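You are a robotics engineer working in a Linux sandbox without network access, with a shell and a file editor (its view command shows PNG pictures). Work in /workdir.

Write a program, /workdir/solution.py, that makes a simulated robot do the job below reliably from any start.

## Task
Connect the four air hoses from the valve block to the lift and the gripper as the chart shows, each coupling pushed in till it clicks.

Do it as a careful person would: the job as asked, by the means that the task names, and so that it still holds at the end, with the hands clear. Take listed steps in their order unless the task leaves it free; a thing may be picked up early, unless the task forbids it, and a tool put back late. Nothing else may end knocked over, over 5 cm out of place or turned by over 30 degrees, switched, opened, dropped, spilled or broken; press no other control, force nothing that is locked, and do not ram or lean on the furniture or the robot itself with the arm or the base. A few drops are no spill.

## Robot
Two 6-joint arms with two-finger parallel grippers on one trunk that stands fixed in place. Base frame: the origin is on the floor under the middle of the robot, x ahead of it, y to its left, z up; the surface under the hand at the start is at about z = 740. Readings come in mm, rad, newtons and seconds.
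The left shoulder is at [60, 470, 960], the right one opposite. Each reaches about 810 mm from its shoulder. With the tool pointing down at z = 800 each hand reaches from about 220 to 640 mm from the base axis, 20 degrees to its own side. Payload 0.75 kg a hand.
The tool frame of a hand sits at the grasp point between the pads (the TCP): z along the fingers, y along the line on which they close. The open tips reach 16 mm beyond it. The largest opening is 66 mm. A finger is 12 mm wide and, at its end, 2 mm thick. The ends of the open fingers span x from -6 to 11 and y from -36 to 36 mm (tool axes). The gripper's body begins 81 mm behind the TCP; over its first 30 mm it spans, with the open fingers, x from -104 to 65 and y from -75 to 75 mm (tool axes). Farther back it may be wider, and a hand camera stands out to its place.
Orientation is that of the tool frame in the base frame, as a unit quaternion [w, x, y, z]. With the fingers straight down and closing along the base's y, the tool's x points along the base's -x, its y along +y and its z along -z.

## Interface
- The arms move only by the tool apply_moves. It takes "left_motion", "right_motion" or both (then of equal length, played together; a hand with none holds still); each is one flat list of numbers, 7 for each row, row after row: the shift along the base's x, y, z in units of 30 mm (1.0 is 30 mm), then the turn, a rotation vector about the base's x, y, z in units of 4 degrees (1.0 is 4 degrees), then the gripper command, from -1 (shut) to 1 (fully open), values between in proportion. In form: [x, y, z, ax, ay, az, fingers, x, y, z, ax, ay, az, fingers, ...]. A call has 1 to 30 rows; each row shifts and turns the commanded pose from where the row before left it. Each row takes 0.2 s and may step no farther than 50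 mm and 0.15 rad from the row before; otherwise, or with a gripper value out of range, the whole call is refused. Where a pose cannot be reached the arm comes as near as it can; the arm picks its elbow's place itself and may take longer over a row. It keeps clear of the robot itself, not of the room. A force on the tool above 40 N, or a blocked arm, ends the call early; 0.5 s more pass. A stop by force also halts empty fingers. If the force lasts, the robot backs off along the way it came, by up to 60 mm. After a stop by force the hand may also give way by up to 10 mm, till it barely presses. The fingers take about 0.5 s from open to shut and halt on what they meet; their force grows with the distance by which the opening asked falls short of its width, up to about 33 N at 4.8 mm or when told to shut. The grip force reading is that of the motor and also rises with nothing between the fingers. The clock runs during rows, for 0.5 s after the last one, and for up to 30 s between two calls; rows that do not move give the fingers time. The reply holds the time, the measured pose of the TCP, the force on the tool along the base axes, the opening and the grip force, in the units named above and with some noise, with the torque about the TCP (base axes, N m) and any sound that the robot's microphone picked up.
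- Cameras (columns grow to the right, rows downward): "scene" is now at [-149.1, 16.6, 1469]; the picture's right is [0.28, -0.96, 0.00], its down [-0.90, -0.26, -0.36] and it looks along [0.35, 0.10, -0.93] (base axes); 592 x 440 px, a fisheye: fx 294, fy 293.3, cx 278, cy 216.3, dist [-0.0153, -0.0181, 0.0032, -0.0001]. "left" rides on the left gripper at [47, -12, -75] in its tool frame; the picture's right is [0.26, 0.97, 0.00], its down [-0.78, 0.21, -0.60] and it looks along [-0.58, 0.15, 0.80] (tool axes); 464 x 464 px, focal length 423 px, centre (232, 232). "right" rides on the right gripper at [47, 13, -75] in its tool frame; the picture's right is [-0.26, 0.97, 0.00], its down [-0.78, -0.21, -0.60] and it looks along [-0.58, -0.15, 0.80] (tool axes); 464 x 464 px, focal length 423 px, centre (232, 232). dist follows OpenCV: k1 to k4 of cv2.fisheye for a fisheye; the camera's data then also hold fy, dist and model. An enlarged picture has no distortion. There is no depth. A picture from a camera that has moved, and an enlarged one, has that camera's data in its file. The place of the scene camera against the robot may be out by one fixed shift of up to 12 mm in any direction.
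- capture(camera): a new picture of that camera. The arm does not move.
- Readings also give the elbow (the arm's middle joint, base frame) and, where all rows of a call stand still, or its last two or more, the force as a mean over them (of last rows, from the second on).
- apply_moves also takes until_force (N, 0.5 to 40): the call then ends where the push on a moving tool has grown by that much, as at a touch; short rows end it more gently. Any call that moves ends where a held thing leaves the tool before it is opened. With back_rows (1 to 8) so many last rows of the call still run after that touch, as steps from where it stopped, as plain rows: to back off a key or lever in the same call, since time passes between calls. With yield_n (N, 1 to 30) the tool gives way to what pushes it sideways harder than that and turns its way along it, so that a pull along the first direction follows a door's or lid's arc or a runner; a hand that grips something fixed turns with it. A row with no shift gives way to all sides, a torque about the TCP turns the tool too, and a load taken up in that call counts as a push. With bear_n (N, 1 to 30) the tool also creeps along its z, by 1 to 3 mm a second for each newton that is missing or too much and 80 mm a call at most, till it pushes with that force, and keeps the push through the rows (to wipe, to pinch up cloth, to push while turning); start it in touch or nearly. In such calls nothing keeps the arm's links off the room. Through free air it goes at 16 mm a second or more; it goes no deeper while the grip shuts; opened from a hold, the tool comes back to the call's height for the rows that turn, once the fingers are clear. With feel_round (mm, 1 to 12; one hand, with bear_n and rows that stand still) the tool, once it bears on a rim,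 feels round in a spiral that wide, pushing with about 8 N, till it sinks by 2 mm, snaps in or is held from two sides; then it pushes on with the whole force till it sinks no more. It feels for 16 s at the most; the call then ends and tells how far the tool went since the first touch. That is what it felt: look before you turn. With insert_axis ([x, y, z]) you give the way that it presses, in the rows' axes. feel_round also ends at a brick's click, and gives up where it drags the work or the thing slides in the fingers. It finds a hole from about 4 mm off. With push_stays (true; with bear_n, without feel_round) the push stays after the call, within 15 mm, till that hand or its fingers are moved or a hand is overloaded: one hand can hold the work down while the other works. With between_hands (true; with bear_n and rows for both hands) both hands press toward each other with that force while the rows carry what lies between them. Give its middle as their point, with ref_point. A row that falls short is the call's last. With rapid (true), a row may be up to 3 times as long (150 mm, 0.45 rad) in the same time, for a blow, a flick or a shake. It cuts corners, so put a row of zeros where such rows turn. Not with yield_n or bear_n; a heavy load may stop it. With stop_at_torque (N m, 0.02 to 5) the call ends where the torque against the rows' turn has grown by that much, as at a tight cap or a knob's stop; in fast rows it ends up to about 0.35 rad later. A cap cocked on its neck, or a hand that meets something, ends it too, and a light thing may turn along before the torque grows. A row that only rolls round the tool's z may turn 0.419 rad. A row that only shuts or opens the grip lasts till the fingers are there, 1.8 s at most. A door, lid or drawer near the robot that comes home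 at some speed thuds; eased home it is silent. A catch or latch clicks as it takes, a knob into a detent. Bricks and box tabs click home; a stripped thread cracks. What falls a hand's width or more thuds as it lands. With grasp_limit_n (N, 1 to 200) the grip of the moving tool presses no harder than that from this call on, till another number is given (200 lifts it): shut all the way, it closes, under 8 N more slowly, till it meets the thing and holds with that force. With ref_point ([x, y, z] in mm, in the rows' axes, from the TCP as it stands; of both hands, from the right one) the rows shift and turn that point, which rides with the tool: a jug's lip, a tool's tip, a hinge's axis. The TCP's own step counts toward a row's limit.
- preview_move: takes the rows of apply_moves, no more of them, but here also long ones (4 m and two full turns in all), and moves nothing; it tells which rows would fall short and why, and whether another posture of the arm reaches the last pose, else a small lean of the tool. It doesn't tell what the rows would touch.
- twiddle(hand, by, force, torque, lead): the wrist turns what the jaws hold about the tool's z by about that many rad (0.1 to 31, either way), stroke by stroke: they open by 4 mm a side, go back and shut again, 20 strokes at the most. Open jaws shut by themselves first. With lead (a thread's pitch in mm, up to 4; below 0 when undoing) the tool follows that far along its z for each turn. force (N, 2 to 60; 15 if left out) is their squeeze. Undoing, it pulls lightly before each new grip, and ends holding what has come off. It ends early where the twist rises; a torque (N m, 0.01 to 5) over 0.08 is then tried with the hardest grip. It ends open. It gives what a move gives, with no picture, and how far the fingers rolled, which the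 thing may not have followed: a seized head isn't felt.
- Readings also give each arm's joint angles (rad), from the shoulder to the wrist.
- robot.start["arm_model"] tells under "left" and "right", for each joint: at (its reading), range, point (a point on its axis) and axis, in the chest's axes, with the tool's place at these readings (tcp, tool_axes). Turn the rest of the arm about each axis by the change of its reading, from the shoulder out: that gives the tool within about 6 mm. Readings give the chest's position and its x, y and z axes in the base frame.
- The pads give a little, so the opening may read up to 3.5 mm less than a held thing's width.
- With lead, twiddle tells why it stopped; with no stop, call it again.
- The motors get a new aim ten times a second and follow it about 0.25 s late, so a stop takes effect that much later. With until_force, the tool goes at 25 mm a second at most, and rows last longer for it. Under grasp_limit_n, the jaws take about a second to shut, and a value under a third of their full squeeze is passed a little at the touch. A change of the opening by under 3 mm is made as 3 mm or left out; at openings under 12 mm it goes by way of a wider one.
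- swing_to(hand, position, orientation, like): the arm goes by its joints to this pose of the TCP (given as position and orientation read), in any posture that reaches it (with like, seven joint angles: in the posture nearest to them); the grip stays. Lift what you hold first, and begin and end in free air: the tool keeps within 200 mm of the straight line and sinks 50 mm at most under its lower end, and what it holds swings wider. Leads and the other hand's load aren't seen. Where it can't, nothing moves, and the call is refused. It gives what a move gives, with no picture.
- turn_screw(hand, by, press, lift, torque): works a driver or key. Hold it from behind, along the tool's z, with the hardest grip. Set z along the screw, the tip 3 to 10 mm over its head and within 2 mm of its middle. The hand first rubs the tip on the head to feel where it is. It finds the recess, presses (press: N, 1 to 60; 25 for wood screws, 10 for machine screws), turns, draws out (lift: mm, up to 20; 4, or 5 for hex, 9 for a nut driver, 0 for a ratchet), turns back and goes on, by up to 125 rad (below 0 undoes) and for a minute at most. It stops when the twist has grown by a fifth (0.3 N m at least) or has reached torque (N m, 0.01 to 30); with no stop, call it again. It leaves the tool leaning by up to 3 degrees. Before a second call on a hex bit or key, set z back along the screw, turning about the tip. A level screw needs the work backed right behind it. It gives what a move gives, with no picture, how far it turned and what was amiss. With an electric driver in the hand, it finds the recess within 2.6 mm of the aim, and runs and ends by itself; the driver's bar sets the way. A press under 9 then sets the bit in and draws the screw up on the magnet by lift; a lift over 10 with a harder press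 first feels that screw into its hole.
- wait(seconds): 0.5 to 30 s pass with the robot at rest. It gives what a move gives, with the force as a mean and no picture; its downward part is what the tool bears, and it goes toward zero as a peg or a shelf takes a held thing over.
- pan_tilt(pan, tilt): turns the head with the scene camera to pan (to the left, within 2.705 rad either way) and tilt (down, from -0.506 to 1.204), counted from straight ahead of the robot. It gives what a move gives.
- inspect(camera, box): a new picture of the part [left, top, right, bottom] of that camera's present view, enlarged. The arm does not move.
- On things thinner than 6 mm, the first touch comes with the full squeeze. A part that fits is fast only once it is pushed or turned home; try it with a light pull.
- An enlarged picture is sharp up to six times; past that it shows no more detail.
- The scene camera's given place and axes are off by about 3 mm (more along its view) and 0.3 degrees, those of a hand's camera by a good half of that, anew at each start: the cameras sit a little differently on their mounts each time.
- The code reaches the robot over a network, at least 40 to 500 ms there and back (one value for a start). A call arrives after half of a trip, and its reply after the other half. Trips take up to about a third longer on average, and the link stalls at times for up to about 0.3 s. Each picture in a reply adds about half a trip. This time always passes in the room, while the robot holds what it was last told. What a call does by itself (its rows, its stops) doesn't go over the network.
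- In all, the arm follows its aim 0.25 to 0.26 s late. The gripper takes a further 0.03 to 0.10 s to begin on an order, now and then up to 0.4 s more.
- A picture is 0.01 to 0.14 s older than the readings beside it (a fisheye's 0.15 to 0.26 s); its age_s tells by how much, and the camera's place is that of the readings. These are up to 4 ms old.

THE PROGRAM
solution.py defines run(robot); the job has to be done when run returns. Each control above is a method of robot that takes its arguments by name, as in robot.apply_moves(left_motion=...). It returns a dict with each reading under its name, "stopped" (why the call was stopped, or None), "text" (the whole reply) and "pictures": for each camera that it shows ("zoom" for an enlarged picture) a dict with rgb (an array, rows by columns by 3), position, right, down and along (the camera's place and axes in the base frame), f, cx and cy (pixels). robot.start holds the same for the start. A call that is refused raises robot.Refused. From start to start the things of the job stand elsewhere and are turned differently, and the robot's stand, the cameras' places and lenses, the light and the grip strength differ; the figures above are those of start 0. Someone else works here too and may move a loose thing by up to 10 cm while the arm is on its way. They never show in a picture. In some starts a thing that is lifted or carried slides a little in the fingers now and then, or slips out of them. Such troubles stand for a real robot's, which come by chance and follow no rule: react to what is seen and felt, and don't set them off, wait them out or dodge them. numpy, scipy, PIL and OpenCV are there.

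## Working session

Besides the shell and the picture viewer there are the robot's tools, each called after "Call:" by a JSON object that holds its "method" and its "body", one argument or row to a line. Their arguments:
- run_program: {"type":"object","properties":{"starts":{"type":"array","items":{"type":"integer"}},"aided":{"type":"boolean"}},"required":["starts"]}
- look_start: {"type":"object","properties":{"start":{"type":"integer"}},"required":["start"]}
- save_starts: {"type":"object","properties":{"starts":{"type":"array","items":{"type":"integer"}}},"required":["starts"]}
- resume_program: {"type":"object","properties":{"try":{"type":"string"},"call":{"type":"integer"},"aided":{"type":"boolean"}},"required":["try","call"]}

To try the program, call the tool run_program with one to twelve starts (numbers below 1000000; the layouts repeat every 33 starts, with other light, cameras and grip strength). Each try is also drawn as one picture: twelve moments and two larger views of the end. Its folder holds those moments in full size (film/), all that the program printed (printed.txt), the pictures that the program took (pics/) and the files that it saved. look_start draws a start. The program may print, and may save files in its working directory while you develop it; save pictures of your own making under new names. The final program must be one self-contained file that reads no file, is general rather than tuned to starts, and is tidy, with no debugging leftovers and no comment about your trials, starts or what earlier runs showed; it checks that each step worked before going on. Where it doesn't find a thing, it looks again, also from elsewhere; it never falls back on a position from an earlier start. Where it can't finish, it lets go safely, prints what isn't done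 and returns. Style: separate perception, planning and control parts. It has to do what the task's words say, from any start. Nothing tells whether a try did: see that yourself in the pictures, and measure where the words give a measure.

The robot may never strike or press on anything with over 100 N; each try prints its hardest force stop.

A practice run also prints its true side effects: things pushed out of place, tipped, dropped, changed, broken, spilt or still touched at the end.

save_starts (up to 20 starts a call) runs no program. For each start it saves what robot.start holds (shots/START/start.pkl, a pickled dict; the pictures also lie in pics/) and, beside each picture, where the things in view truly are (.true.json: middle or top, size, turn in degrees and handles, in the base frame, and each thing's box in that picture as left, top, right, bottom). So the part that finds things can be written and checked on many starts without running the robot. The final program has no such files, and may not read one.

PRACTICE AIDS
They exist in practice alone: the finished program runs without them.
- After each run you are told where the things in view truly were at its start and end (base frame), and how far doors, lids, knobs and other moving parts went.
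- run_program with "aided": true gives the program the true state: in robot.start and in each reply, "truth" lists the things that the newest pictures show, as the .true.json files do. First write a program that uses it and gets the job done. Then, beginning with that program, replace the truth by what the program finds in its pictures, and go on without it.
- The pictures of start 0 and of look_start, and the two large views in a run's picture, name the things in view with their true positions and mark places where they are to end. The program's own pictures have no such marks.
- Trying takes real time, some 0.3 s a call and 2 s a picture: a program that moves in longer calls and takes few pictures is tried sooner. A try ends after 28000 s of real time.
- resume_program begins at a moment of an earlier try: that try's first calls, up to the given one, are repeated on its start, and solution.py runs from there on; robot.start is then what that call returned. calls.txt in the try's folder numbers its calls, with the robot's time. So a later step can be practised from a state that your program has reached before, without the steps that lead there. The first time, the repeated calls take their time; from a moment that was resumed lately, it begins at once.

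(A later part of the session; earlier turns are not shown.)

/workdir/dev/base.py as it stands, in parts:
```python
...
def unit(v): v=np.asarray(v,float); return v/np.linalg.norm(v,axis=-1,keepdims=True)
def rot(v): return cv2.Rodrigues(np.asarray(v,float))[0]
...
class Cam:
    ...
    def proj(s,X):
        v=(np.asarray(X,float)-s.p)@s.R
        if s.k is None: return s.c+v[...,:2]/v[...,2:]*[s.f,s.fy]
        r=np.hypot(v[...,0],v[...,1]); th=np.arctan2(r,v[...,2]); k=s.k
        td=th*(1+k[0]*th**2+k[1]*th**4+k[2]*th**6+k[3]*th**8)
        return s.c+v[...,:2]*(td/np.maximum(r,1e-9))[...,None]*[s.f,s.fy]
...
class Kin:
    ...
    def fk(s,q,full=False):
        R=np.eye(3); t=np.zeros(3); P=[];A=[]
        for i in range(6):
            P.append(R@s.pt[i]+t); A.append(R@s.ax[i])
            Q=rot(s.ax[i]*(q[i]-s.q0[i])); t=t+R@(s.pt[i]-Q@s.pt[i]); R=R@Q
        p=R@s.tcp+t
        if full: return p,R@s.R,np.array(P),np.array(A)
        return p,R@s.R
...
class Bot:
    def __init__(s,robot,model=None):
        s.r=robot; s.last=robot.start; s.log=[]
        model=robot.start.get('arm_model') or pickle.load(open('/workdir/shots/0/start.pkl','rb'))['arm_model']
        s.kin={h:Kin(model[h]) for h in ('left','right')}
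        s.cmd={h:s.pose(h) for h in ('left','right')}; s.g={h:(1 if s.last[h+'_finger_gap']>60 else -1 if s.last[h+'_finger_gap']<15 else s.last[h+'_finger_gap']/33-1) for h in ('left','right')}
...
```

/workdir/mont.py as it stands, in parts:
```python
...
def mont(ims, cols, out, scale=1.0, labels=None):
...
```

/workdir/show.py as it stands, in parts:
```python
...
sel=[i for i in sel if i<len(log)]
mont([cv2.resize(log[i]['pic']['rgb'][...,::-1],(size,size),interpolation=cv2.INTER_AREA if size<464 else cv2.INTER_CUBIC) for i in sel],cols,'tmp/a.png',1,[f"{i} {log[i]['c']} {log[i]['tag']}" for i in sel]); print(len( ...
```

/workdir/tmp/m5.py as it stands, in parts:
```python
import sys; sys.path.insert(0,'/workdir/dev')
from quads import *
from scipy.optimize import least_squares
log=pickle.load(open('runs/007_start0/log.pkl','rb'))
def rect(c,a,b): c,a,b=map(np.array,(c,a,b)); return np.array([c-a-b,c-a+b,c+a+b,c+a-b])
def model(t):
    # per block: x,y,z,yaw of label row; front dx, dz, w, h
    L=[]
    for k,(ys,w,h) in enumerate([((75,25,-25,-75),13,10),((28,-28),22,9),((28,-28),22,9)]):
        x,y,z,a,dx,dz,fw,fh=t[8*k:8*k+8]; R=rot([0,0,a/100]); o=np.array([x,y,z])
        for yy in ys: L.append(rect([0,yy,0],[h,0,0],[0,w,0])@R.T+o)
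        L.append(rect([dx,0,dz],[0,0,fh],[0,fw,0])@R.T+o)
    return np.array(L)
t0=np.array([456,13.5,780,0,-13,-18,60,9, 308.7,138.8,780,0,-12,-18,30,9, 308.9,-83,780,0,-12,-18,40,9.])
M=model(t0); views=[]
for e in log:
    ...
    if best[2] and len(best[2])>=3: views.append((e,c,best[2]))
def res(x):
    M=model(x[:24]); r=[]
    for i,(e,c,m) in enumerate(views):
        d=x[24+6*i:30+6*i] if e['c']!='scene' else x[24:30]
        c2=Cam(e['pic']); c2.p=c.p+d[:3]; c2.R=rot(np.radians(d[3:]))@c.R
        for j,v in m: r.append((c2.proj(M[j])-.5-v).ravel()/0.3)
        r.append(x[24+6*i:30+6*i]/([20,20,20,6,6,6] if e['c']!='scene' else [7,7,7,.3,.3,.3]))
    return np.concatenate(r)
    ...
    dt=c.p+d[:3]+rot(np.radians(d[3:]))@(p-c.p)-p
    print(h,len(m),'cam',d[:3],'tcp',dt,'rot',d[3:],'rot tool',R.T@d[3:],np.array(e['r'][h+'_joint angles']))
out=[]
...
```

```bash
cd /workdir && python3 - <<'E'
s=open('tmp/m5.py').read()
s=s[:s.index('def res(x)')]
s=s.replace("log=pickle.load(open('runs/007_start0/log.pkl','rb'))","log=pickle.load(open('runs/007_start0/log.pkl','rb'))+pickle.load(open('runs/005_start0/log.pkl','rb'))")
s+="pickle.dump(views,open('tmp/views.pkl','wb'))\n"
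open('tmp/m6.py','w').write(s)
E
python3 tmp/m6.py; cat > tmp/m7.py <<'E'
import sys; sys.path.insert(0,'/workdir/dev')
from quads import *
from scipy.optimize import least_squares
src=open('tmp/m6.py').read(); exec(src[src.index('def rect'):src.index('M=model(t0)')])
views=pickle.load(open('tmp/views.pkl','rb'))
S=pickle.load(open('/workdir/shots/0/start.pkl','rb')); I=[0,1,3,4,5,6]
K={h:Kin(S['arm_model'][h]) for h in ('left','right')}
pre=[]
for e,c,m in views:
    h=e['c']
    if h=='scene': pre.append(None); continue
    q=np.array(e['r'][h+'_joint angles'])[I]; p,R,P,A=K[h].fk(q,True)
    ms=[(1,.79,P[1]+.7*(P[2]-P[1])),(2,.32,P[2]+.53*(P[3]-P[2])),(3,.41,P[3]+.5*(P[4]-P[3])),(4,.11,P[4]+R[:,2]*45),(5,.6,p+R@[-24,0,-92])]
    tau=np.array([sum(np.cross(x-P[i],[0,0,-9.81e-3*mm])@A[i] for j,mm,x in ms if j>=i) for i in range(6)])
    pre.append((np.vstack([np.cross(A,c.p-P).T,A.T]),tau,R))
def cams(x,mode):
    out=[]
    for (e,c,m),pr in zip(views,pre):
        c2=Cam.__new__(Cam); c2.__dict__.update(c.__dict__); c2.c=c.c-.5
        if pr is None: d=x[24:30]*[1,1,1,.01745,.01745,.01745]
        else:
            J,tau,R=pr; y=x[30:54] if e['c']=='left' else x[54:78]
            d=J@np.radians(y[:6]+y[6:12]*tau+y[12:18]*np.tanh(tau/mode)); d[:3]+=R@y[18:21]; d[3:]+=R@np.radians(y[21:24])
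        c2.p=c.p+d[:3]; c2.R=rot(d[3:])@c.R; out.append(c2)
    return out
for sc,sb,mode in ((1e-4,1e-4,1),(1,1e-4,1),(1e-4,1,.05),(1,1,.05),(1,1,.2)):
    sig=np.r_[[7,7,7,.3,.3,.3],np.tile(np.r_[[2]*6,[sc]*6,[sb]*6,[1.5]*3,[.15]*3],2)]
    def res(x):
        M=model(x[:24]); r=np.concatenate([(c2.proj(M[j])-v).ravel()/.3 for c2,(e,c,m) in zip(cams(x,mode),views) for j,v in m])
        return np.r_[r/(1+r*r/4)**.25,3*x[24:]/sig]
    s=least_squares(res,np.r_[t0,np.zeros(54)],x_scale='jac',max_nfev=40)
    M=model(s.x[:24])
    print(sc,sb,mode,'cost',s.cost); print(s.x[:24].reshape(3,8)); print(s.x[24:30]); print(s.x[30:].reshape(2,24))
    print(np.array([np.linalg.norm(np.mean([(c2.proj(M[j])-v).mean(0) for j,v in m],0)) for c2,(e,c,m) in zip(cams(s.x,mode),views)]).round(1))
pickle.dump(s.x,open('tmp/x.pkl','wb'))
E
python3 tmp/m7.py
```

```text
0.0001 0.0001 1 cost 4862.577991596964
[[465.07   3.76 782.71  -0.76 -12.12 -18.36  60.02   9.13]
 [320.64 129.06 782.27  -0.85 -13.37 -18.32  30.07   9.21]
 [318.62 -90.79 782.52  -0.84 -13.32 -18.4   40.07   9.18]]
[13.7  -6.72 -4.46  0.14 -0.07 -0.44]
[[ 0.7  -0.2   0.09 -0.09 -2.95  0.24  0.    0.    0.   -0.    0.    0.   -0.   -0.    0.   -0.    0.    0.   -0.66  1.7  -1.1  -0.03  0.1  -0.01]
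 [ 0.71  0.15 -0.4  -3.61 -0.06  0.14 -0.   -0.   -0.    0.   -0.   -0.   -0.    0.   -0.    0.   -0.   -0.   -1.72 -2.59  0.22  0.1   0.08  0.02]]
[ 0.4  0.4  0.   0.1  0.7  0.6  0.5  0.5  0.4  0.4  0.4  0.5  0.4  0.4  0.5  0.4  0.3  0.2  0.2  0.2  0.1  0.3  0.2  0.2  0.2  0.7  0.1  0.2  0.3  0.2  0.2  0.3 27.2  0.2  0.2  0.2  0.4  1.   0.5
  0.3  3.9  0.2]
1 0.0001 1 cost 4799.174344284426
[[465.02   4.75 781.35  -0.68 -12.12 -18.37  60.03   9.13]
 [320.48 129.96 781.01  -0.81 -13.39 -18.29  30.06   9.2 ]
 [318.6  -89.87 781.17  -0.79 -13.41 -18.24  40.06   9.18]]
[13.62 -6.13 -5.84  0.15 -0.08 -0.42]
[[ 0.66 -0.25  0.13 -0.11 -3.05  0.24 -0.    0.    0.04  0.08  0.09  0.04 -0.   -0.   -0.    0.   -0.    0.   -0.38  1.87 -0.21  0.01  0.03 -0.01]
 [ 0.77  0.54 -0.56 -3.61 -0.07  0.17  0.   -0.02 -0.    0.17 -0.01 -0.08  0.    0.   -0.    0.    0.   -0.   -1.71 -2.51  0.48  0.08  0.03  0.02]]
[ 0.4  0.4  0.   0.1  0.9  0.5  0.5  0.5  0.3  0.3  0.4  0.3  0.4  0.6  0.4  0.5  0.3  0.2  0.4  0.1  0.1  0.3  0.   0.2  0.1  0.6  0.2  0.2  0.3  0.2  0.2  0.3 26.6  0.2  0.3  0.2  0.5  1.   0.7
  0.3  4.   0.2]
0.0001 1 0.05 cost 4847.317164478305
[[465.02   3.6  782.62  -0.78 -12.13 -18.35  60.02   9.13]
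 [320.61 128.95 782.17  -0.89 -13.35 -18.35  30.07   9.21]
 [318.55 -90.91 782.42  -0.87 -13.32 -18.4   40.07   9.18]]
[13.58 -6.56 -4.59  0.13 -0.08 -0.46]
[[ 0.72 -0.16  0.08 -0.09 -2.97  0.22  0.    0.    0.   -0.   -0.    0.   -0.   -0.04  0.02  0.01  0.01  0.22 -0.72  1.69 -0.99 -0.03  0.09 -0.01]
 [ 0.71  0.12 -0.3  -3.61 -0.06  0.17  0.   -0.   -0.    0.   -0.   -0.    0.    0.03 -0.08  0.   -0.02 -0.62 -1.66 -2.59  0.23  0.09  0.08  0.02]]
[ 0.4  0.4  0.1  0.1  0.9  0.6  0.5  0.5  0.4  0.4  0.4  0.4  0.4  0.3  0.6  0.4  0.3  0.2  0.2  0.1  0.   0.2  0.2  0.2  0.1  0.7  0.2  0.2  0.3  0.2  0.1  0.3 27.   0.1  0.2  0.2  0.4  1.1  0.4
  0.4  3.9  0.2]
1 1 0.05 cost 4780.242797735531
[[465.1    4.74 781.11  -0.71 -12.12 -18.37  60.03   9.13]
 [320.56 129.97 780.77  -0.83 -13.38 -18.31  30.06   9.2 ]
 [318.64 -89.84 780.94  -0.8  -13.39 -18.26  40.06   9.17]]
[13.63 -5.94 -6.16  0.15 -0.08 -0.43]
[[ 0.65 -0.21  0.13 -0.11 -3.09  0.21 -0.    0.01  0.04 -0.03  0.2   0.02 -0.   -0.05  0.03  0.03 -0.02  0.37 -0.54  1.9  -0.19  0.01  0.02 -0.01]
 [ 0.76  0.47 -0.46 -3.61 -0.07  0.19  0.   -0.03 -0.01  0.33 -0.02 -0.04  0.    0.12 -0.12 -0.03  0.01 -0.71 -1.59 -2.42  0.63  0.1   0.04  0.02]]
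[ 0.4  0.4  0.   0.1  0.9  0.6  0.5  0.4  0.3  0.3  0.4  0.3  0.4  0.5  0.5  0.4  0.3  0.3  0.3  0.2  0.   0.3  0.   0.2  0.1  0.4  0.2  0.1  0.3  0.2  0.2  0.3 26.4  0.3  0.3  0.3  0.5  1.   0.5
  0.3  4.1  0.2]
1 1 0.2 cost 4783.385261956313
[[465.09   4.84 781.09  -0.67 -12.12 -18.38  60.03   9.13]
 [320.55 130.01 780.71  -0.78 -13.4  -18.28  30.06   9.2 ]
 [318.66 -89.8  780.94  -0.77 -13.41 -18.22  40.05   9.18]]
[13.67 -6.17 -6.18  0.15 -0.08 -0.4 ]
[[ 0.65 -0.22  0.12 -0.12 -3.09  0.24 -0.    0.01  0.05 -0.09  0.55  0.05 -0.   -0.06  0.03  0.06 -0.13  0.24 -0.48  1.93 -0.06  0.02  0.02 -0.01]
 [ 0.77  0.46 -0.45 -3.61 -0.08  0.17  0.   -0.03 -0.01  0.5  -0.09 -0.08 -0.    0.12 -0.11 -0.09  0.04 -0.39 -1.69 -2.47  0.59  0.09  0.05  0.02]]
[ 0.4  0.4  0.   0.1  0.8  0.5  0.4  0.5  0.3  0.3  0.4  0.4  0.4  0.7  0.5  0.4  0.3  0.2  0.3  0.2  0.1  0.3  0.   0.2  0.1  0.4  0.2  0.1  0.3  0.2  0.2  0.3 26.5  0.3  0.3  0.2  0.5  0.9  0.5
  0.3  4.   0.2]
```

```bash
cd /workdir && cat > tmp/m8.py <<'E'
src=open('tmp/m7.py').read(); exec(src[:src.index('for sc,sb,mode')])
from scipy.optimize import minimize
x=pickle.load(open('tmp/x.pkl','rb')); C=cams(x,.2); C=[c for i,c in enumerate(C) if i not in (32,40)]
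B=x[:24].reshape(3,8)
pickle.dump((B,C),open('tmp/cams.pkl','wb'))
G=[np.log(cv2.GaussianBlur(c.rgb.astype(np.float32).mean(2),(0,0),.6)+10) for c in C]
an=np.linspace(0,2*np.pi,24,endpoint=False); U=np.c_[np.cos(an),np.sin(an),0*an]
def score(S,r):
    t=0
    for c,g in zip(C,G):
        P=c.proj(S+np.array([r-1.2,r,r+1.2])[:,None,None]*U)
        if P.min()<0 or P.max()>g.shape[0]-1 or (S-c.p)@c.R[:,2]<0: continue
        v=map_coordinates(g,[P[...,1],P[...,0]],order=1); t+=np.mean(np.minimum(v[1]-v[0],v[1]-v[2]))
    return t
for k,ys in enumerate([(75,25,-25,-75),(28,-28),(28,-28)]):
    R=rot([0,0,B[k,3]/100])
    for y in ys:
        g=max((score(B[k,:3]+R@[dx,y,dz],4),dx,dz) for dx in np.arange(18,32,1.) for dz in np.arange(14,26,1.))
        s=minimize(lambda v:-score(B[k,:3]+R@v[:3],v[3]),[g[1],y,g[2],4],method='Nelder-Mead',options=dict(initial_simplex=np.array([g[1],y,g[2],4])+np.r_[np.zeros((1,4)),.4*np.eye(4)]))
        print(k,s.x,s.fun)
# ortho views
from importlib import import_module
sys.path.insert(0,'.'); from mont import mont
ims=[]
for k in range(3):
  for dz in (0,-36):
    R=rot([0,0,B[k,3]/100]); xs=np.arange(85,-35,-1/3); ys=np.arange(140,-140,-1/3)
    X=np.stack(np.broadcast_arrays(xs[:,None],ys[None],dz+0*ys[None]),-1)@R.T+B[k,:3]
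    st=[]
    for c in C:
        if unit(B[k,:3]-c.p)[2]>-.7: continue
        P=c.proj(X).astype(np.float32); im=cv2.remap(c.rgb.astype(np.float32),P[...,0],P[...,1],cv2.INTER_LINEAR,borderValue=(np.nan,)*3); st.append(im)
    im=np.nan_to_num(np.nanmedian(st,0)).astype(np.uint8)[...,::-1].copy()
    for xx in range(-20,90,20): cv2.line(im,(0,(85-xx)*3),(839,(85-xx)*3),(0,0,255) if xx==0 else (0,200,200),1)
    for yy in range(-120,140,20): cv2.line(im,((140-yy)*3,0),((140-yy)*3,359),(0,0,255) if yy==0 else (0,200,200),1)
    ims.append(im)
mont(ims,2,'tmp/a.png')
E
python3 tmp/m8.py 2>&1 | grep -v -i warn
```

```text
  im=np.nan_to_num(np.nanmedian(st,0)).astype(np.uint8)[...,::-1].copy()
0 [24.16 74.96 15.97  3.84] -3.7760519981384277
0 [24.17 24.96 16.    3.81] -5.101868152618408
0 [ 24.08 -24.98  16.12   3.82] -5.461635112762451
0 [ 24.11 -74.92  16.14   3.83] -4.759871006011963
1 [25.   27.95 15.96  3.86] -5.528853893280029
1 [ 24.99 -27.96  16.03   3.87] -6.1796488761901855
2 [24.94 27.94 16.15  3.88] -7.839838981628418
2 [ 24.96 -27.98  16.15   3.88] -6.6775078773498535
```

View /workdir/tmp/a.png

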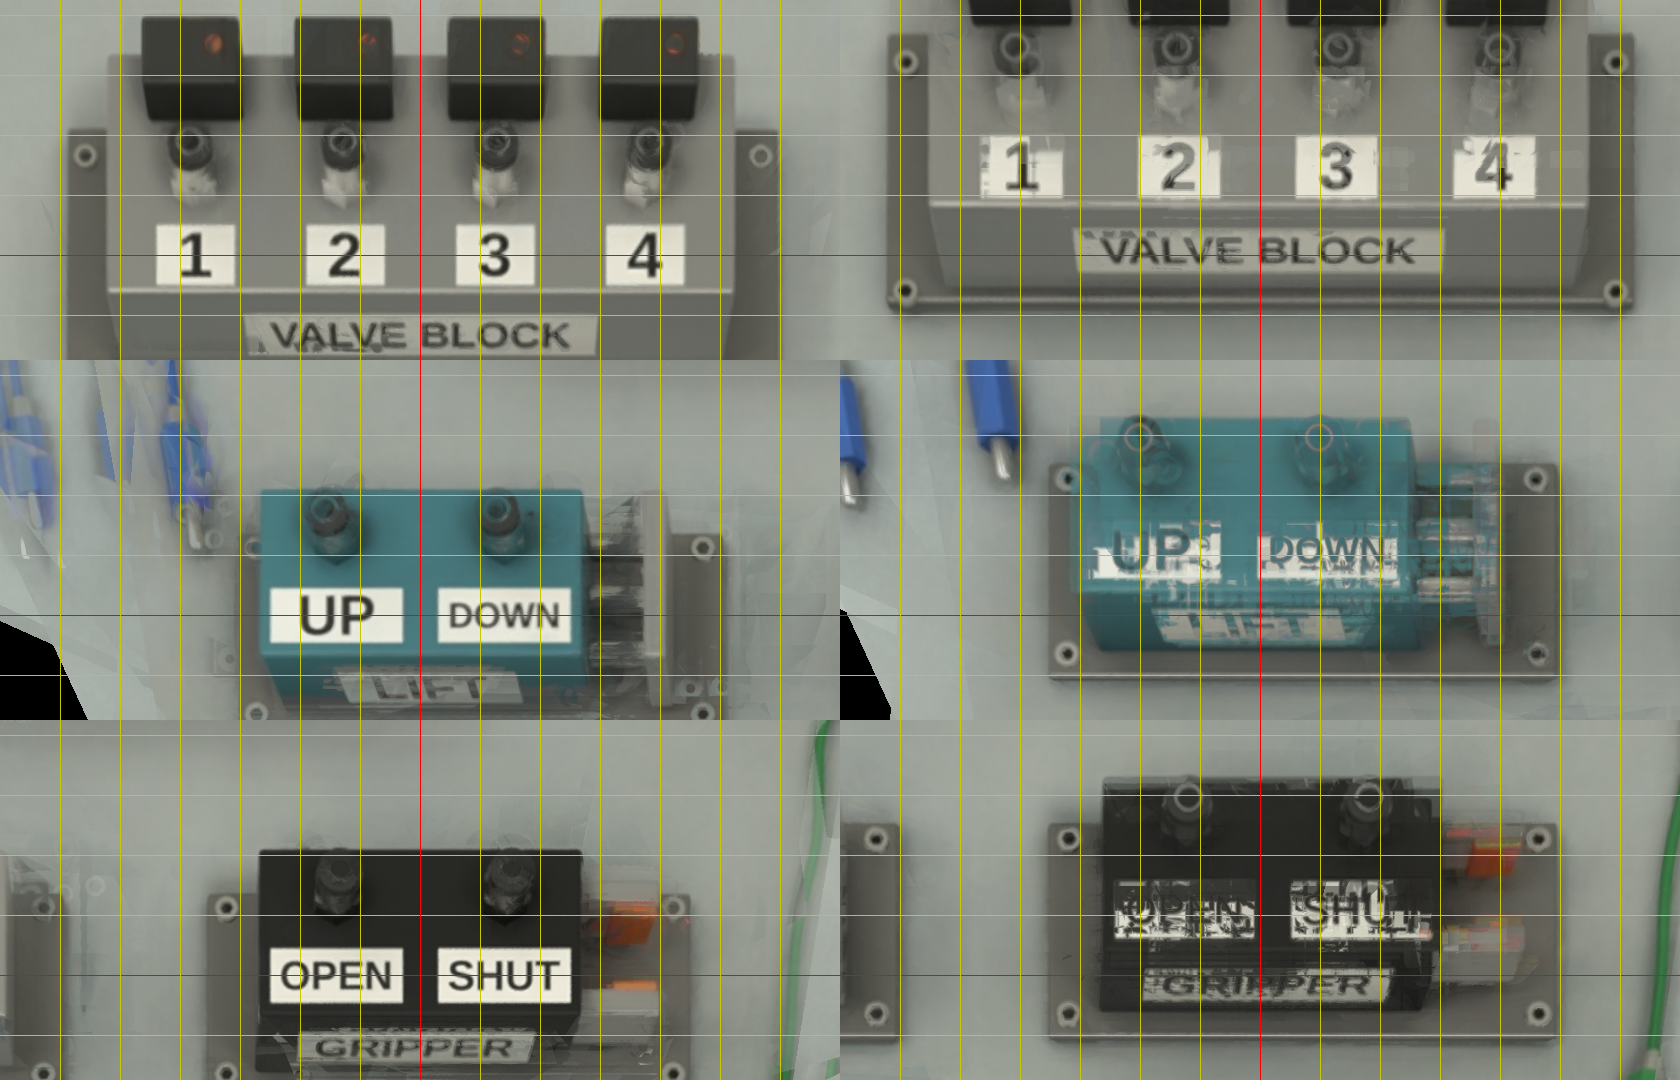

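```bash
cd /workdir && mkdir -p src && cat > src/a_geometry.py <<'E'
import itertools

import cv2
import numpy as np
from scipy import ndimage
from scipy.optimize import least_squares
from scipy.spatial import cKDTree
from scipy.spatial.transform import Rotation

# ======================================================================================
# Geometry (mm and rad)
# ======================================================================================

HANDS = ("left", "right")
SIDE = {"left": 1.0, "right": -1.0}
UP = np.array([0.0, 0.0, 1.0])
DEG = np.pi / 180
JOINTS = [0, 1, 3, 4, 5, 6]


def norm(v):
    return np.linalg.norm(v, axis=-1)


def unit(v):
    v = np.asarray(v, float)
    return v / np.maximum(norm(v), 1e-9)[..., None]


def wrap(angle):
    return (angle + np.pi) % (2 * np.pi) - np.pi


def turn(vector):
    return cv2.Rodrigues(np.asarray(vector, float))[0]


def turn_vector(matrix):
    return Rotation.from_matrix(matrix).as_rotvec()


def turn_x(angle):
    return turn([angle, 0, 0])


def turn_y(angle):
    return turn([0, angle, 0])


def turn_z(angle):
    return turn([0, 0, angle])


def turn_between(a, b):
    """The shortest turn that takes direction a to direction b."""
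    axis = np.cross(a, b)
    return turn(unit(axis) * np.arctan2(norm(axis), np.dot(a, b)))


def orthonormal(matrix):
    u, _, vt = np.linalg.svd(matrix)
    return u @ vt


def heading_of(v):
    return np.arctan2(v[1], v[0])


def tool_axes(heading, lean):
    """Fingers down, then leaned so that they point toward the heading."""
    return turn_z(heading) @ turn_y(np.pi - lean)


class Kinematics:
    """Closed-form kinematics of one arm, sized from the robot's own arm model."""

    def __init__(self, model, chest):
        at = np.array(model["at"])[JOINTS]
        points = np.array(model["point"])[JOINTS] + chest
        axes = np.array(model["axis"])[JOINTS]
        tcp = np.array(model["tcp"]) + chest
        self.low, self.high = np.array(model["range"])[JOINTS].T
        self.shoulder = points[1]
        upper, fore, hand = points[2] - points[1], points[4] - points[2], tcp - points[4]
        self.upper, self.fore, self.hand = norm(upper), norm(fore), norm(hand)
        self.sign = np.sign([axes[0][2], 1, 1, axes[3] @ fore, 1, axes[5] @ hand])
        outward = turn_z(self.sign[0] * at[0])[:, 0]
        self.crank = np.arctan2(upper @ outward, upper[2]) - at[1]

    def chain(self, q):
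        """Elbow, wrist, TCP, tool axes and the six joint axes."""
        a = q * self.sign
        base = turn_z(a[0])
        elbow = self.shoulder + base @ turn_y(a[1] + self.crank)[:, 2] * self.upper
        fore = base @ turn_y(a[1] + a[2] - np.pi / 2) @ turn_x(a[3])
        wrist = elbow + fore[:, 0] * self.fore
        tool = fore @ turn_y(a[4]) @ turn_x(a[5]) @ turn_y(np.pi / 2)
        axes = np.array([UP, base[:, 1], base[:, 1], fore[:, 0], fore[:, 1], tool[:, 2]])
        return elbow, wrist, wrist + tool[:, 2] * self.hand, tool, axes * self.sign[:, None]

    def pose(self, q):
        return self.chain(q)[2:4]

    def jacobian(self, q, point=None):
        elbow, wrist, tcp, _, axes = self.chain(q)
        pivots = np.array([self.shoulder, self.shoulder, elbow, wrist, wrist, wrist])
        return np.vstack([np.cross(axes, (tcp if point is None else point) - pivots).T, axes.T])

    def arm_angles(self, wrist):
        """The first three joints for this place of the wrist, or None if it is out of reach."""
        d = wrist - self.shoulder
        reach = norm(d)
        if not 60 < reach < self.upper + self.fore - 0.5:
            return None
        at_shoulder = np.arccos((self.upper ** 2 + reach ** 2 - self.fore ** 2) / (2 * self.upper * reach))
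        at_elbow = np.arccos((self.upper ** 2 + self.fore ** 2 - reach ** 2) / (2 * self.upper * self.fore))
        slope = np.arccos(d[2] / reach) - at_shoulder
        return np.array([heading_of(d) * self.sign[0], slope - self.crank, np.pi - at_elbow + self.crank])

    def solutions(self, position, axes, margin=0.12):
        """The postures (wrist bent either way) that reach the pose inside the joint ranges."""
        arm = self.arm_angles(position - axes[:, 2] * self.hand)
        if arm is None:
            return []
        fore = turn_z(arm[0] * self.sign[0]) @ turn_y(arm[1] + arm[2] - np.pi / 2)
        m = fore.T @ axes @ turn_y(-np.pi / 2)
        found = []
        for s in (1, -1):
            wrist = [np.arctan2(s * m[1, 0], -s * m[2, 0]), s * np.arccos(np.clip(m[0, 0], -1, 1)),
                     np.arctan2(s * m[0, 1], s * m[0, 2])]
            q = np.r_[arm, wrist * self.sign[3:]]
            if np.all(q > self.low + margin) and np.all(q < self.high - margin):
                found.append(q)
        return found

    def nearest(self, position, axes, like, margin=0.05):
        """The posture for this pose that continues from `like`, or None."""
        found = [q for q in self.solutions(position, axes, margin) if abs(q[3] - like[3]) < np.pi / 2
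                 and abs(q[5] - like[5]) < 2.5]
        return found[0] if found else None
E
cat > tmp/k1.py <<'E'
exec(open('src/a_geometry.py').read())
import pickle
np.set_printoptions(precision=4,suppress=True,linewidth=200)
log=pickle.load(open('runs/007_start0/log.pkl','rb'))
for st in (0,1,2,3):
  S=pickle.load(open(f'shots/{st}/start.pkl','rb'))
  for h in HANDS:
    K=Kinematics(S['arm_model'][h],np.array([0,0,960.])); print(K.upper,K.fore,K.hand,K.crank,K.sign)
    E=[];M=[]
    for e in log:
        if e['kind']=='pic' and e['c']==h:
            r=e['r']; q=np.array(r[h+'_joint angles'])[JOINTS]; p,R=K.pose(q); o=r[h+'_orientation']
            Rm=Rotation.from_quat(o[1:]+o[:1]).as_matrix()
            s=K.nearest(p,R,q,-.1)
            E.append(np.r_[p-r[h+'_position'],turn_vector(R@Rm.T),abs(s-q).max()])
            c=e['pic']; M.append(np.r_[R.T@(c['position']-r[h+'_position']),R.T@c['along'],R.T@c['right']])
    if st==0: print(np.mean(E,0),np.std(E,0)); print(np.median(M,0),np.std(M,0))
    c=S['pictures'][h]; R=np.array(S['arm_model'][h]['tool_axes']).T; print(np.r_[R.T@(c['position']-S[h+'_position']),R.T@c['along'],R.T@c['right']])
E
python3 tmp/k1.py
```

```text
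305.8505026969875 300.03463133445115 199.74856695355794 0.19598587869809334 [-1.  1.  1. -1.  1. -1.]
[-0.0684  0.0514 -0.1864  0.0011  0.0006 -0.0005  0.    ] [0.237  0.2438 0.4141 0.0012 0.0011 0.001  0.    ]
[ 47.6538 -12.9242 -74.6191  -0.5775   0.153    0.8019   0.2566   0.9665   0.0005] [0.4743 0.2253 0.2116 0.0006 0.0007 0.0004 0.0009 0.0002 0.0007]
[ 47.2712 -12.9397 -74.7039  -0.5767   0.1526   0.8025   0.256    0.9666   0.0002]
305.8284649930415 300.01034982146865 199.75147058282204 0.19596898734581314 [1. 1. 1. 1. 1. 1.]
[-0.0051 -0.1676 -0.1218 -0.0007  0.0009 -0.0001  0.    ] [0.2997 0.1608 0.3707 0.0011 0.0009 0.0013 0.    ]
[ 47.7153  12.1407 -76.207   -0.5775  -0.1529   0.802   -0.2566   0.9666  -0.0006] [0.4061 0.4326 0.4005 0.0007 0.0009 0.0005 0.0008 0.0002 0.0009]
[ 47.9344  11.8593 -75.8883  -0.5767  -0.1527   0.8026  -0.2561   0.9667  -0.0002]
305.85208843491654 300.0904030454823 199.7517208937134 0.19573705179784961 [-1.  1.  1. -1.  1. -1.]
[ 46.925  -12.0236 -74.7612  -0.5748   0.1544   0.8036   0.2581   0.9661  -0.001 ]
305.8869398977342 299.99888333125506 199.74348550077903 0.1959539140203242 [1. 1. 1. 1. 1. 1.]
[ 46.3809  12.9873 -76.0847  -0.5752  -0.1512   0.8039  -0.2538   0.9673   0.0004]
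305.805493737441 299.9817827802215 199.74719021803529 0.19594175467678843 [-1.  1.  1. -1.  1. -1.]
[ 46.9277 -12.2362 -74.5092  -0.5772   0.1534   0.8022   0.2547   0.967   -0.0015]
305.8898658014024 299.97443224381647 199.64981843217402 0.19601459506675653 [1. 1. 1. 1. 1. 1.]
[ 46.7824  13.5266 -76.3494  -0.5767  -0.1525   0.8027  -0.2575   0.9663  -0.0015]
305.8295440273879 299.9818327832537 199.74668958458366 0.19591910124947284 [-1.  1.  1. -1.  1. -1.]
[ 47.4212 -12.2424 -74.7454  -0.5767   0.1526   0.8027   0.2548   0.967   -0.0006]
305.82436135795325 300.0210659270445 199.74068188528827 0.19597895560119832 [1. 1. 1. 1. 1. 1.]
[ 47.3911  13.4231 -76.1936  -0.5763  -0.153    0.8029  -0.2572   0.9664  -0.0003]
```

```bash
cd /workdir && cat > src/b_parts.py <<'E'


# ======================================================================================
# The parts of the job
# ======================================================================================

BENCH_Z = 740.0                     # nominal; refined by the calibration
BLOCK_HEIGHT = 40.3                 # bench to the labels on a block's top
SOCKET_HEIGHT = 16.0
RING_RADIUS = 3.85                  # the bright ring round a socket's bore
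HEX_RADIUS, HEX_HALF = 6.93, 15.0   # a coupling's coloured body
NIPPLE_RADIUS, NIPPLE_LENGTH = 2.75, 13.0
FERRULE_LENGTH = 6.0
HOSE_LENGTH = 350.0
HUES = {"red": 2.0, "yellow": 49.0, "green": 133.0, "blue": 220.0}

# A block's frame lies in the middle of its row of port labels, x toward the sockets.
BLOCK_SHAPES = {
    "valve": dict(ports=(75, 25, -25, -75), label=(10, 13), socket_x=24.1, name_x=-12.1, name_half=60,
                  boxes=[(-12, 66, -104, 104, 0), (-19, 75, -125, 125, -33), (44, 66, -92, 92, 20)]),
    "lift": dict(ports=(28, -28), label=(9, 22), socket_x=25.0, name_x=-13.3, name_half=30,
                 boxes=[(-13, 41, -84, 54, 0), (-22, 51, -100, 71, -33)]),
    "gripper": dict(ports=(28, -28), label=(9, 22), socket_x=25.0, name_x=-13.3, name_half=40,
                    boxes=[(-13, 41, -54, 54, 0), (-8, 36, -86, -54, -8), (-22, 51, -100, 71, -33)]),
}


def rectangle(middle, up, left):
    """Corners as a reader sees them: top left, top right, bottom right, bottom left."""
    middle, up, left = (np.array(v, float) for v in (middle, up, left))
    return np.array([middle + up + left, middle + up - left, middle - up - left, middle - up + left])


class Block:
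    """The valve block, the lift or the gripper, screwed to the bench."""

    def __init__(self, kind, origin, yaw):
        self.kind, self.shape = kind, BLOCK_SHAPES[kind]
        self.origin, self.yaw = np.array(origin, float), yaw

    def to_world(self, points):
        return np.asarray(points, float) @ turn_z(self.yaw).T + self.origin

    def labels(self):
        """Corners of the port labels and, last, of the name plate on the front."""
        s = self.shape
        tops = [rectangle([0, y, 0], [s["label"][0], 0, 0], [0, s["label"][1], 0]) for y in s["ports"]]
        return self.to_world(tops + [rectangle([s["name_x"], 0, -18.3], [0, 0, 9.1], [0, s["name_half"], 0])])

    def sockets(self):
        return self.to_world([[self.shape["socket_x"], y, SOCKET_HEIGHT] for y in self.shape["ports"]])


class Coupling:
    """Middle of the hex body, direction of the nipple, and direction of one hex corner."""

    def __init__(self, middle, axis, corner=None):
        self.middle, self.axis = np.array(middle, float), unit(axis)
        if corner is None:
            corner = np.cross(self.axis, UP if abs(self.axis[2]) < 0.99 else [1, 0, 0])
        self.corner = unit(corner - self.axis * (self.axis @ corner))

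    @property
    def tip(self):
        return self.middle + self.axis * (HEX_HALF + NIPPLE_LENGTH)

    def along(self, distances):
        return self.middle + np.asarray(distances, float)[..., None] * self.axis

    def moved(self, position, axes):
        return Coupling(position + axes @ self.middle, axes @ self.axis, axes @ self.corner)

    def seen_from(self, position, axes):
        return self.moved(-axes.T @ position, axes.T)

    def nudged(self, change):
        axes = turn(change[3:])
        return Coupling(self.middle + change[:3], axes @ self.axis, axes @ self.corner)

    def circle(self, distance, radius, count):
        angles = np.arange(count)[:, None] * 2 * np.pi / count
        rim = np.cos(angles) * self.corner + np.sin(angles) * np.cross(self.axis, self.corner)
        return self.along(distance) + radius * rim

    def vertices(self):
        return np.vstack([self.circle(d, HEX_RADIUS, 6) for d in (HEX_HALF, -HEX_HALF)])
E
cat > src/c_view.py <<'E'


# ======================================================================================
# Perception: pictures, labels, blocks and calibration
# ======================================================================================

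def sample(image, pixels):
    return ndimage.map_coordinates(image, [pixels[..., 1], pixels[..., 0]], order=1, mode="nearest")


class View:
    """A picture with its camera. `position` and `axes` get corrected by the calibration."""

    def __init__(self, camera, picture, joints=None):
        self.camera, self.joints, self.rgb = camera, joints, picture["rgb"]
        self.read_position = np.array(picture["position"], float)
        self.read_axes = orthonormal(np.array([picture["right"], picture["down"], picture["along"]], float).T)
        self.position, self.axes = self.read_position, self.read_axes
        self.focal = np.array([picture["f"], picture.get("fy", picture["f"])], float)
        self.centre = np.array([picture["cx"], picture["cy"]], float) - 0.5
        self.fisheye = picture["dist"] if picture.get("model") == "fisheye" else None
        self.size = np.array(self.rgb.shape[1::-1])
        self.cache = {}

    def depth(self, points):
        return (np.asarray(points, float) - self.position) @ self.axes[:, 2]

    def scale(self, point):
        """Pixels for one millimetre at this point."""
        return self.focal[0] / np.maximum(self.depth(point), 20.0)

    def project(self, points):
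        v = (np.asarray(points, float) - self.position) @ self.axes
        if self.fisheye is None:
            return self.centre + self.focal * v[..., :2] / np.maximum(v[..., 2:], 1.0)
        angle = np.arctan2(norm(v[..., :2]), v[..., 2])
        bent = angle * (1 + sum(k * angle ** (2 * i + 2) for i, k in enumerate(self.fisheye)))
        return self.centre + self.focal * unit(v[..., :2]) * bent[..., None]

    def inside(self, pixels, margin=0):
        return np.all((pixels >= margin) & (pixels <= self.size - 1 - margin), axis=-1)

    def rays(self, pixels):
        flat = (np.asarray(pixels, float) - self.centre) / self.focal
        return unit(flat @ self.axes[:, :2].T + self.axes[:, 2])

    def on_level(self, pixels, z):
        rays = self.rays(pixels)
        return self.position + rays * ((z - self.position[2]) / np.minimum(rays[..., 2], -0.02))[..., None]

    def whiteness(self):
        if "white" not in self.cache:
            self.cache["white"] = cv2.GaussianBlur(self.rgb.astype(np.float32), (0, 0), 0.7).min(axis=2)
        return self.cache["white"]

    def flattened(self, quad, width, height):
        """The part of the picture in a quadrilateral, as an upright rectangle."""
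        target = np.float32([[0, 0], [width, 0], [width, height], [0, height]]) - 0.5
        warp = cv2.getPerspectiveTransform(np.float32(quad), target)
        return cv2.warpPerspective(self.rgb, warp, (width, height), borderMode=cv2.BORDER_REPLICATE)


def sharpen_quad(image, quad):
    """Moves the sides of a bright quadrilateral onto its edges; None if they aren't straight."""
    steps = np.arange(-2.5, 2.6, 0.25)
    for _ in range(2):
        lines = []
        for a, b in zip(quad, np.roll(quad, -1, axis=0)):
            normal = unit([b[1] - a[1], a[0] - b[0]])
            normal *= np.sign(normal @ (a - quad.mean(axis=0)))
            points = a + np.linspace(0.15, 0.85, 15)[:, None] * (b - a)
            drop = -np.gradient(sample(image, points[:, None] + steps[:, None] * normal), axis=1)
            weight = np.maximum(drop - 0.5 * drop.max(axis=1, keepdims=True), 0) + 1e-9
            points = points + ((weight @ steps) / weight.sum(axis=1))[:, None] * normal
            dx, dy, x, y = cv2.fitLine(np.float32(points), cv2.DIST_HUBER, 0.3, 0.01, 0.01).ravel()
            lines.append([dy, -dx, dx * y - dy * x])
        corners = np.cross(np.roll(lines, 1, axis=0), lines)
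        if np.abs(corners[:, 2]).min() < 0.15:
            return None
        corners = corners[:, :2] / corners[:, 2:]
        if norm(corners - quad).max() > 5:
            return None
        quad = corners
    return quad


def bright_quads(view):
    """Corners, clockwise in the picture, of every bright four-sided patch."""
    image, quads = view.whiteness(), []
    for level in range(60, 250, 10):
        contours, tree = cv2.findContours(np.uint8(image > level), cv2.RETR_CCOMP, cv2.CHAIN_APPROX_SIMPLE)
        for contour, links in zip(contours, tree[0] if contours else []):
            area = cv2.contourArea(contour)
            if links[3] >= 0 or not 100 < area < 40000:
                continue
            hull = cv2.convexHull(contour)
            quad = cv2.approxPolyDP(hull, 0.12 * np.sqrt(area), True).reshape(-1, 2).astype(float)
            if len(quad) != 4 or area < 0.85 * cv2.contourArea(hull) or not view.inside(quad, 3).all():
                continue
            if any(norm(quad.mean(axis=0) - known.mean(axis=0)) < 4 for known in quads):
                continue
            quad = sharpen_quad(image, quad)
            if quad is not None:
                quads.append(quad if cv2.contourArea(np.float32(quad), True) > 0 else quad[::-1])
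    return np.array(quads).reshape(-1, 4, 2)


def find_blocks(view):
    """Recognises blocks by the size and spacing of their port labels, and by their colour."""
    flats = [view.on_level(quad, BENCH_Z + BLOCK_HEIGHT) for quad in bright_quads(view)]
    found = {}
    for kind, shape in BLOCK_SHAPES.items():
        size = np.repeat(shape["label"], 2) * 2
        middles = np.array([f.mean(axis=0) for f in flats
                            if np.abs(np.sort(norm(f - np.roll(f, 1, axis=0))) - size).max() < 4.5])
        span = shape["ports"][0] - shape["ports"][-1]
        for first, last in itertools.permutations(middles, 2):
            if first[1] < last[1] or abs(norm(first - last) / span - 1) > 0.07:
                continue
            block = Block(kind, (first + last) / 2, heading_of(first - last) - np.pi / 2)
            hits = sum(norm(middles - m).min() < 6 for m in block.labels()[:-1].mean(axis=1))
            top = view.project(block.to_world([[x, 0, 0] for x in range(-6, 34, 2)]))
            red, green, _ = (np.median(sample(view.rgb[..., i], top)) for i in range(3))
            is_teal = green > 1.45 * red and green > red + 25
            if hits >= min(3, len(shape["ports"])) and is_teal == (kind == "lift"):
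                found[kind] = block
    return found


def match_labels(view, blocks, slack):
    """Pairs bright patches with block labels when the picture may be off by `slack` rad."""
    quads = bright_quads(view)
    keys = [(kind, i) for kind, block in blocks.items() for i in range(len(block.labels()))]
    expected = view.project(np.concatenate([block.labels() for block in blocks.values()])) @ [1, 1j]
    seen = np.concatenate([np.roll(quads, k, axis=1) for k in range(4)]) @ [1, 1j]
    best_score, best = 0.0, []
    for model, quad in itertools.product(expected, seen):
        shift = abs(quad.mean() - model.mean()) / (slack * view.focal[0])
        if shift > 1:
            continue
        for tolerance in (9, 5):
            gain = np.vdot(model - model.mean(), quad - quad.mean()) / np.sum(np.abs(model - model.mean()) ** 2)
            misses = np.abs((gain * (expected - model.mean()) + quad.mean())[:, None] - seen).max(axis=2)
            hits = np.flatnonzero(misses.min(axis=1) < tolerance)
            if abs(gain - 1) > 0.2 or not len(hits):
                break
            model, quad = expected[hits], seen[misses.argmin(axis=1)[hits]]
        else:
            score = len(hits) - 0.9 * shift
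            if score > best_score:
                best_score, best = score, [(keys[i], np.c_[q.real, q.imag]) for i, q in zip(hits, quad)]
    return best


class Calibration:
    """Joint offsets, camera mounts and block poses, fitted together to all label corners seen."""

    SPREAD = {"scene": np.r_[[8.0] * 3, [0.3 * DEG] * 3],
              "left": np.r_[np.array([1, 0.7, 0.7, 3, 3, 3]) * DEG, [1.5] * 3, [0.17 * DEG] * 3]}
    SPREAD["right"] = SPREAD["left"]

    def __init__(self, kinematics):
        self.kinematics = kinematics
        self.errors = {camera: np.zeros(len(spread)) for camera, spread in self.SPREAD.items()}
        self.blocks, self.sightings, self.bench = {}, [], BENCH_Z

    def offsets(self, hand):
        return self.errors[hand][:6]

    def true_pose(self, hand, joints, position, axes):
        """Where something that rides on a hand truly is, given its pose as read."""
        read_tcp, read_axes = self.kinematics[hand].pose(joints)
        true_tcp, true_axes = self.kinematics[hand].pose(joints + self.offsets(hand))
        change = true_axes @ read_axes.T
        return true_tcp + change @ (position - read_tcp), change @ axes

    def correct(self, view):
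        position, axes = view.read_position, view.read_axes
        if view.camera != "scene":
            position, axes = self.true_pose(view.camera, view.joints, position, axes)
        mount = self.errors[view.camera][-6:]
        view.position, view.axes = position + axes @ mount[:3], axes @ turn(mount[3:])
        return view

    def misses(self, sighting, labels):
        view, matches = sighting
        self.correct(view)
        return np.array([view.project(labels[kind][i]) - quad for (kind, i), quad in matches])

    def add(self, view, slack, fewest=3):
        """Takes in one more picture; tells whether its labels agree with all the others."""
        matches = match_labels(self.correct(view), self.blocks, slack)
        if len(matches) < fewest:
            return False
        before = self.pack()
        self.sightings.append((view, matches))
        self.adjust()
        labels = {kind: block.labels() for kind, block in self.blocks.items()}
        agrees = all(np.median(norm(self.misses(s, labels))) < 1.3 for s in self.sightings)
        if agrees and all(np.abs(self.errors[c] / spread).max() < 4.5 for c, spread in self.SPREAD.items()):
            return True
        self.sightings.pop()
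        self.unpack(before)
        return False

    def pack(self):
        poses = [[*block.origin[:2], block.yaw * 100] for block in self.blocks.values()]
        return np.concatenate([self.errors[c] / spread for c, spread in self.SPREAD.items()]
                              + [[(self.bench - BENCH_Z) / 2]] + poses)

    def unpack(self, values):
        for camera, spread in self.SPREAD.items():
            self.errors[camera], values = values[:len(spread)] * spread, values[len(spread):]
        self.bench = BENCH_Z + 2 * values[0]
        for block, (x, y, yaw) in zip(self.blocks.values(), values[1:].reshape(-1, 3)):
            block.origin, block.yaw = np.array([x, y, self.bench + BLOCK_HEIGHT]), yaw / 100

    def adjust(self):
        def residuals(values):
            self.unpack(values)
            labels = {kind: block.labels() for kind, block in self.blocks.items()}
            r = np.concatenate([self.misses(s, labels).ravel() for s in self.sightings]) / 0.5
            return np.r_[r / (1 + r * r / 2) ** 0.25, values[:-3 * len(self.blocks)]]

        self.unpack(least_squares(residuals, self.pack(), x_scale="jac", ftol=1e-4, max_nfev=25).x)
E
cat > src/f_arm.py <<'E'


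# ======================================================================================
# Control: one arm
# ======================================================================================

class Arm:
    """Moves one arm through true (calibrated) postures and keeps track of its command."""

    FRICTION = np.array([0.016, 0.0085, 0.007, 0.012, 0.009, 0.016])    # how far each joint trails, rad
    SAG = np.array([0.0, 0.006, -0.001, 0.0, -0.001, 0.0])

    def __init__(self, robot, hand, calibration):
        self.robot, self.hand, self.calibration = robot, hand, calibration
        self.kinematics = calibration.kinematics[hand]
        self.reply = robot.start
        self.opening = self.read("finger_gap")
        self.command = self.read_pose()
        self.command_joints = self.read_joints()

    def read(self, name):
        return np.array(self.reply[f"{self.hand}_{name}"], float)

    def read_joints(self):
        return self.read("joint angles")[JOINTS]

    def read_pose(self):
        return self.read("position"), self.kinematics.pose(self.read_joints())[1]

    def pose(self):
        return self.calibration.true_pose(self.hand, self.read_joints(), *self.read_pose())

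    def posture(self):
        """True joint angles, refined with the more finely read position of the tool."""
        q = self.read_joints()
        q[:3] += np.linalg.lstsq(self.kinematics.jacobian(q)[:3, :3],
                                 self.read("position") - self.kinematics.pose(q)[0], rcond=0.2)[0]
        return q + self.calibration.offsets(self.hand)

    def send(self, joints, **options):
        """Plays one row for each of these joint commands; tells whether all of them ran."""
        grip = float(np.clip(self.opening / 33 - 1, -1, 1))
        for first in range(0, len(joints), 30):
            rows = []
            for q in joints[first:first + 30]:
                position, axes = self.kinematics.pose(q)
                rows += [*((position - self.command[0]) / 30), *(turn_vector(axes @ self.command[1].T) / (4 * DEG)), grip]
                self.command, self.command_joints = (position, axes), q
            self.reply = self.robot.apply_moves(**{f"{self.hand}_motion": [float(v) for v in rows]}, **options)
            if self.reply["stopped"] or "out of reach" in self.reply["text"]:
                self.command, self.command_joints = self.read_pose(), self.read_joints()
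                return False
        return True

    def follow(self, path, step=40.0, rest=0, **options):
        """Goes through the postures at `step` mm a row, easing in and out."""
        knots = [self.command_joints] + [q - self.calibration.offsets(self.hand) for q in path]
        dense = [knots[0]]
        for a, b in zip(knots, knots[1:]):
            dense += list(np.linspace(a, b, int(np.abs(b - a).max() / 0.04) + 2)[1:])
        poses = [self.kinematics.pose(q) for q in dense]
        rate = min(0.135, step / 200)
        rows = np.cumsum([0] + [max(norm(p1 - p0) / step, norm(turn_vector(r1 @ r0.T)) / rate,
                                    np.abs(q1 - q0).max() / (1.6 * rate), 1e-6)
                                for (p0, r0), (p1, r1), q0, q1 in zip(poses, poses[1:], dense, dense[1:])])
        count = int(np.ceil(rows[-1] + (2 if rows[-1] > 2 else 0)))
        speeds = np.minimum(np.minimum(np.arange(1, count + 1), np.arange(count, 0, -1)), 3)
        marks = np.cumsum(speeds) / speeds.sum() * rows[-1]
        joints = list(np.array([np.interp(marks, rows, column) for column in np.transpose(dense)]).T)
        return self.send(joints + joints[-1:] * rest, **options)

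    def set_opening(self, opening, rows=2, **options):
        self.opening = opening
        return self.send([self.command_joints] * rows, **options)
E
cat > dev/rec.py <<'E'
"""Development only: records the calls of a try."""
import pickle, numpy as np
np.set_printoptions(precision=2, suppress=True, linewidth=200)
class Rec:
    def __init__(s,robot,verbose=False):
        s.r=robot; s.start=robot.start; s.Refused=robot.Refused; s.log=[]; s.last=robot.start; s.tag=''; s.verbose=verbose; s.n=0; s.npic=0
    def __getattr__(s,name):
        def call(**kw):
            r=getattr(s.r,name)(**kw); s.n+=1
            if name in('capture','inspect'):
                c=kw['camera']; s.npic+=1
                s.log.append(dict(kind='pic',n=s.n,c=c,tag=s.tag,box=kw.get('box'),pic=r['pictures'][c if name=='capture' else 'zoom'],truth=r.get('truth'),r={k:v for k,v in s.last.items() if k not in('pictures','truth','text')}))
            else:
                if 'time_s' in r: s.last=r
                s.log.append(dict(kind=name,n=s.n,kw=kw,tag=s.tag,r={k:v for k,v in r.items() if k not in('pictures',)}))
                extra=[l for l in r['text'].split('\n') if not l.startswith(('time_s','left_','right_','chest','head','left joints','right joints'))]
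                if extra: print('   !',s.n,r.get('time_s'),*extra)
            return r
        return call
    def save(s): pickle.dump(s.log,open('log.pkl','wb'))
E
cat > exp.py <<'E'

import sys, pickle, time; sys.path.insert(0,'/workdir/dev')
from rec import Rec
def run(robot):
    robot=Rec(robot)
    try: main(robot)
    finally: robot.save()
def main(robot):
    kin={h:Kinematics(robot.start['arm_model'][h],np.round(robot.start['chest position'])) for h in HANDS}
    cal=Calibration(kin); arms={h:Arm(robot,h,cal) for h in HANDS}
    def pic(c,box=None):
        r=robot.capture(camera=c) if box is None else robot.inspect(camera=c,box=[float(v) for v in box])
        return cal.correct(View(c,r['pictures'][c if box is None else 'zoom'],None if c=='scene' else arms[c].read_joints()))
    def park(h):
        q=kin[h].solutions(np.array([300,520*SIDE[h],1020.]),tool_axes(-70*DEG*SIDE[h],10*DEG))[0]
        arms[h].follow([q],rest=1)
    for h in HANDS: park(h)
    robot.pan_tilt(pan=0,tilt=.9); wide=pic('scene')
    def zoom(X,mm):
        c=wide.project(X); r=mm/2*wide.focal[0]/norm(X-wide.position)
        return pic('scene',[*(c-r),*(c+r)])
    v=zoom(np.array([420,0,780.]),700); cal.blocks=find_blocks(v)
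    print({k:(b.origin,round(b.yaw/DEG)) for k,b in cal.blocks.items()})
    for k,b in cal.blocks.items(): print(cal.add(zoom(b.origin,260),.03,2),end=' ')
    zoom(cal.blocks['valve'].to_world([240,30,80]),560)
    for h in HANDS: zoom(np.array([400,360*SIDE[h],740.]),560); pic(h)
    for h in HANDS:
        sg=SIDE[h]; near=cal.blocks['lift' if h=='left' else 'gripper'].origin; far=cal.blocks['valve'].origin
        for hd,ln,w,d in [(-35,-15,.5,310),(-75,5,.5,300),(5,5,.5,300),(-35,25,.3,230),(-80,35,.6,240),(-30,-35,0,220)]:
            R=tool_axes(hd*DEG*sg,ln*DEG); p=near+(far-near)*w-R@(np.array([47,-12*sg,-75])+d*np.array([-.577,.153*sg,.802]))
            s=sorted(kin[h].solutions(p,R),key=lambda q:abs(q[3]))
            if not s: print('no ik',hd,ln); continue
            arms[h].follow([s[0]],rest=2); v=pic(h); t=time.time(); ok=cal.add(v,.2)
            print(ok,len(cal.sightings[-1][1]),round(time.time()-t,1),end='; ')
        for tg,hd in (([330,330*sg,740],0),([230,300*sg,740],-20*sg)):
            R=tool_axes(hd*DEG,-33*DEG); p=tg-R@(np.array([47,-12*sg,-75])+340*np.array([-.577,.153*sg,.802]))
            s=kin[h].solutions(p,R)
            if s: arms[h].follow([s[0]],rest=2); pic(h)
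            else: print('no ik')
        park(h)
    print()
    for c,e in cal.errors.items(): print(c,e[:-6]/DEG,e[-6:-3],e[-3:]/DEG)
    print({k:(b.origin,round(b.yaw/DEG,1)) for k,b in cal.blocks.items()})
    pickle.dump((list(cal.blocks),cal.pack()),open('cal.pkl','wb'))
E
cat src/*.py exp.py > solution.py
```

```text
(no output)
```

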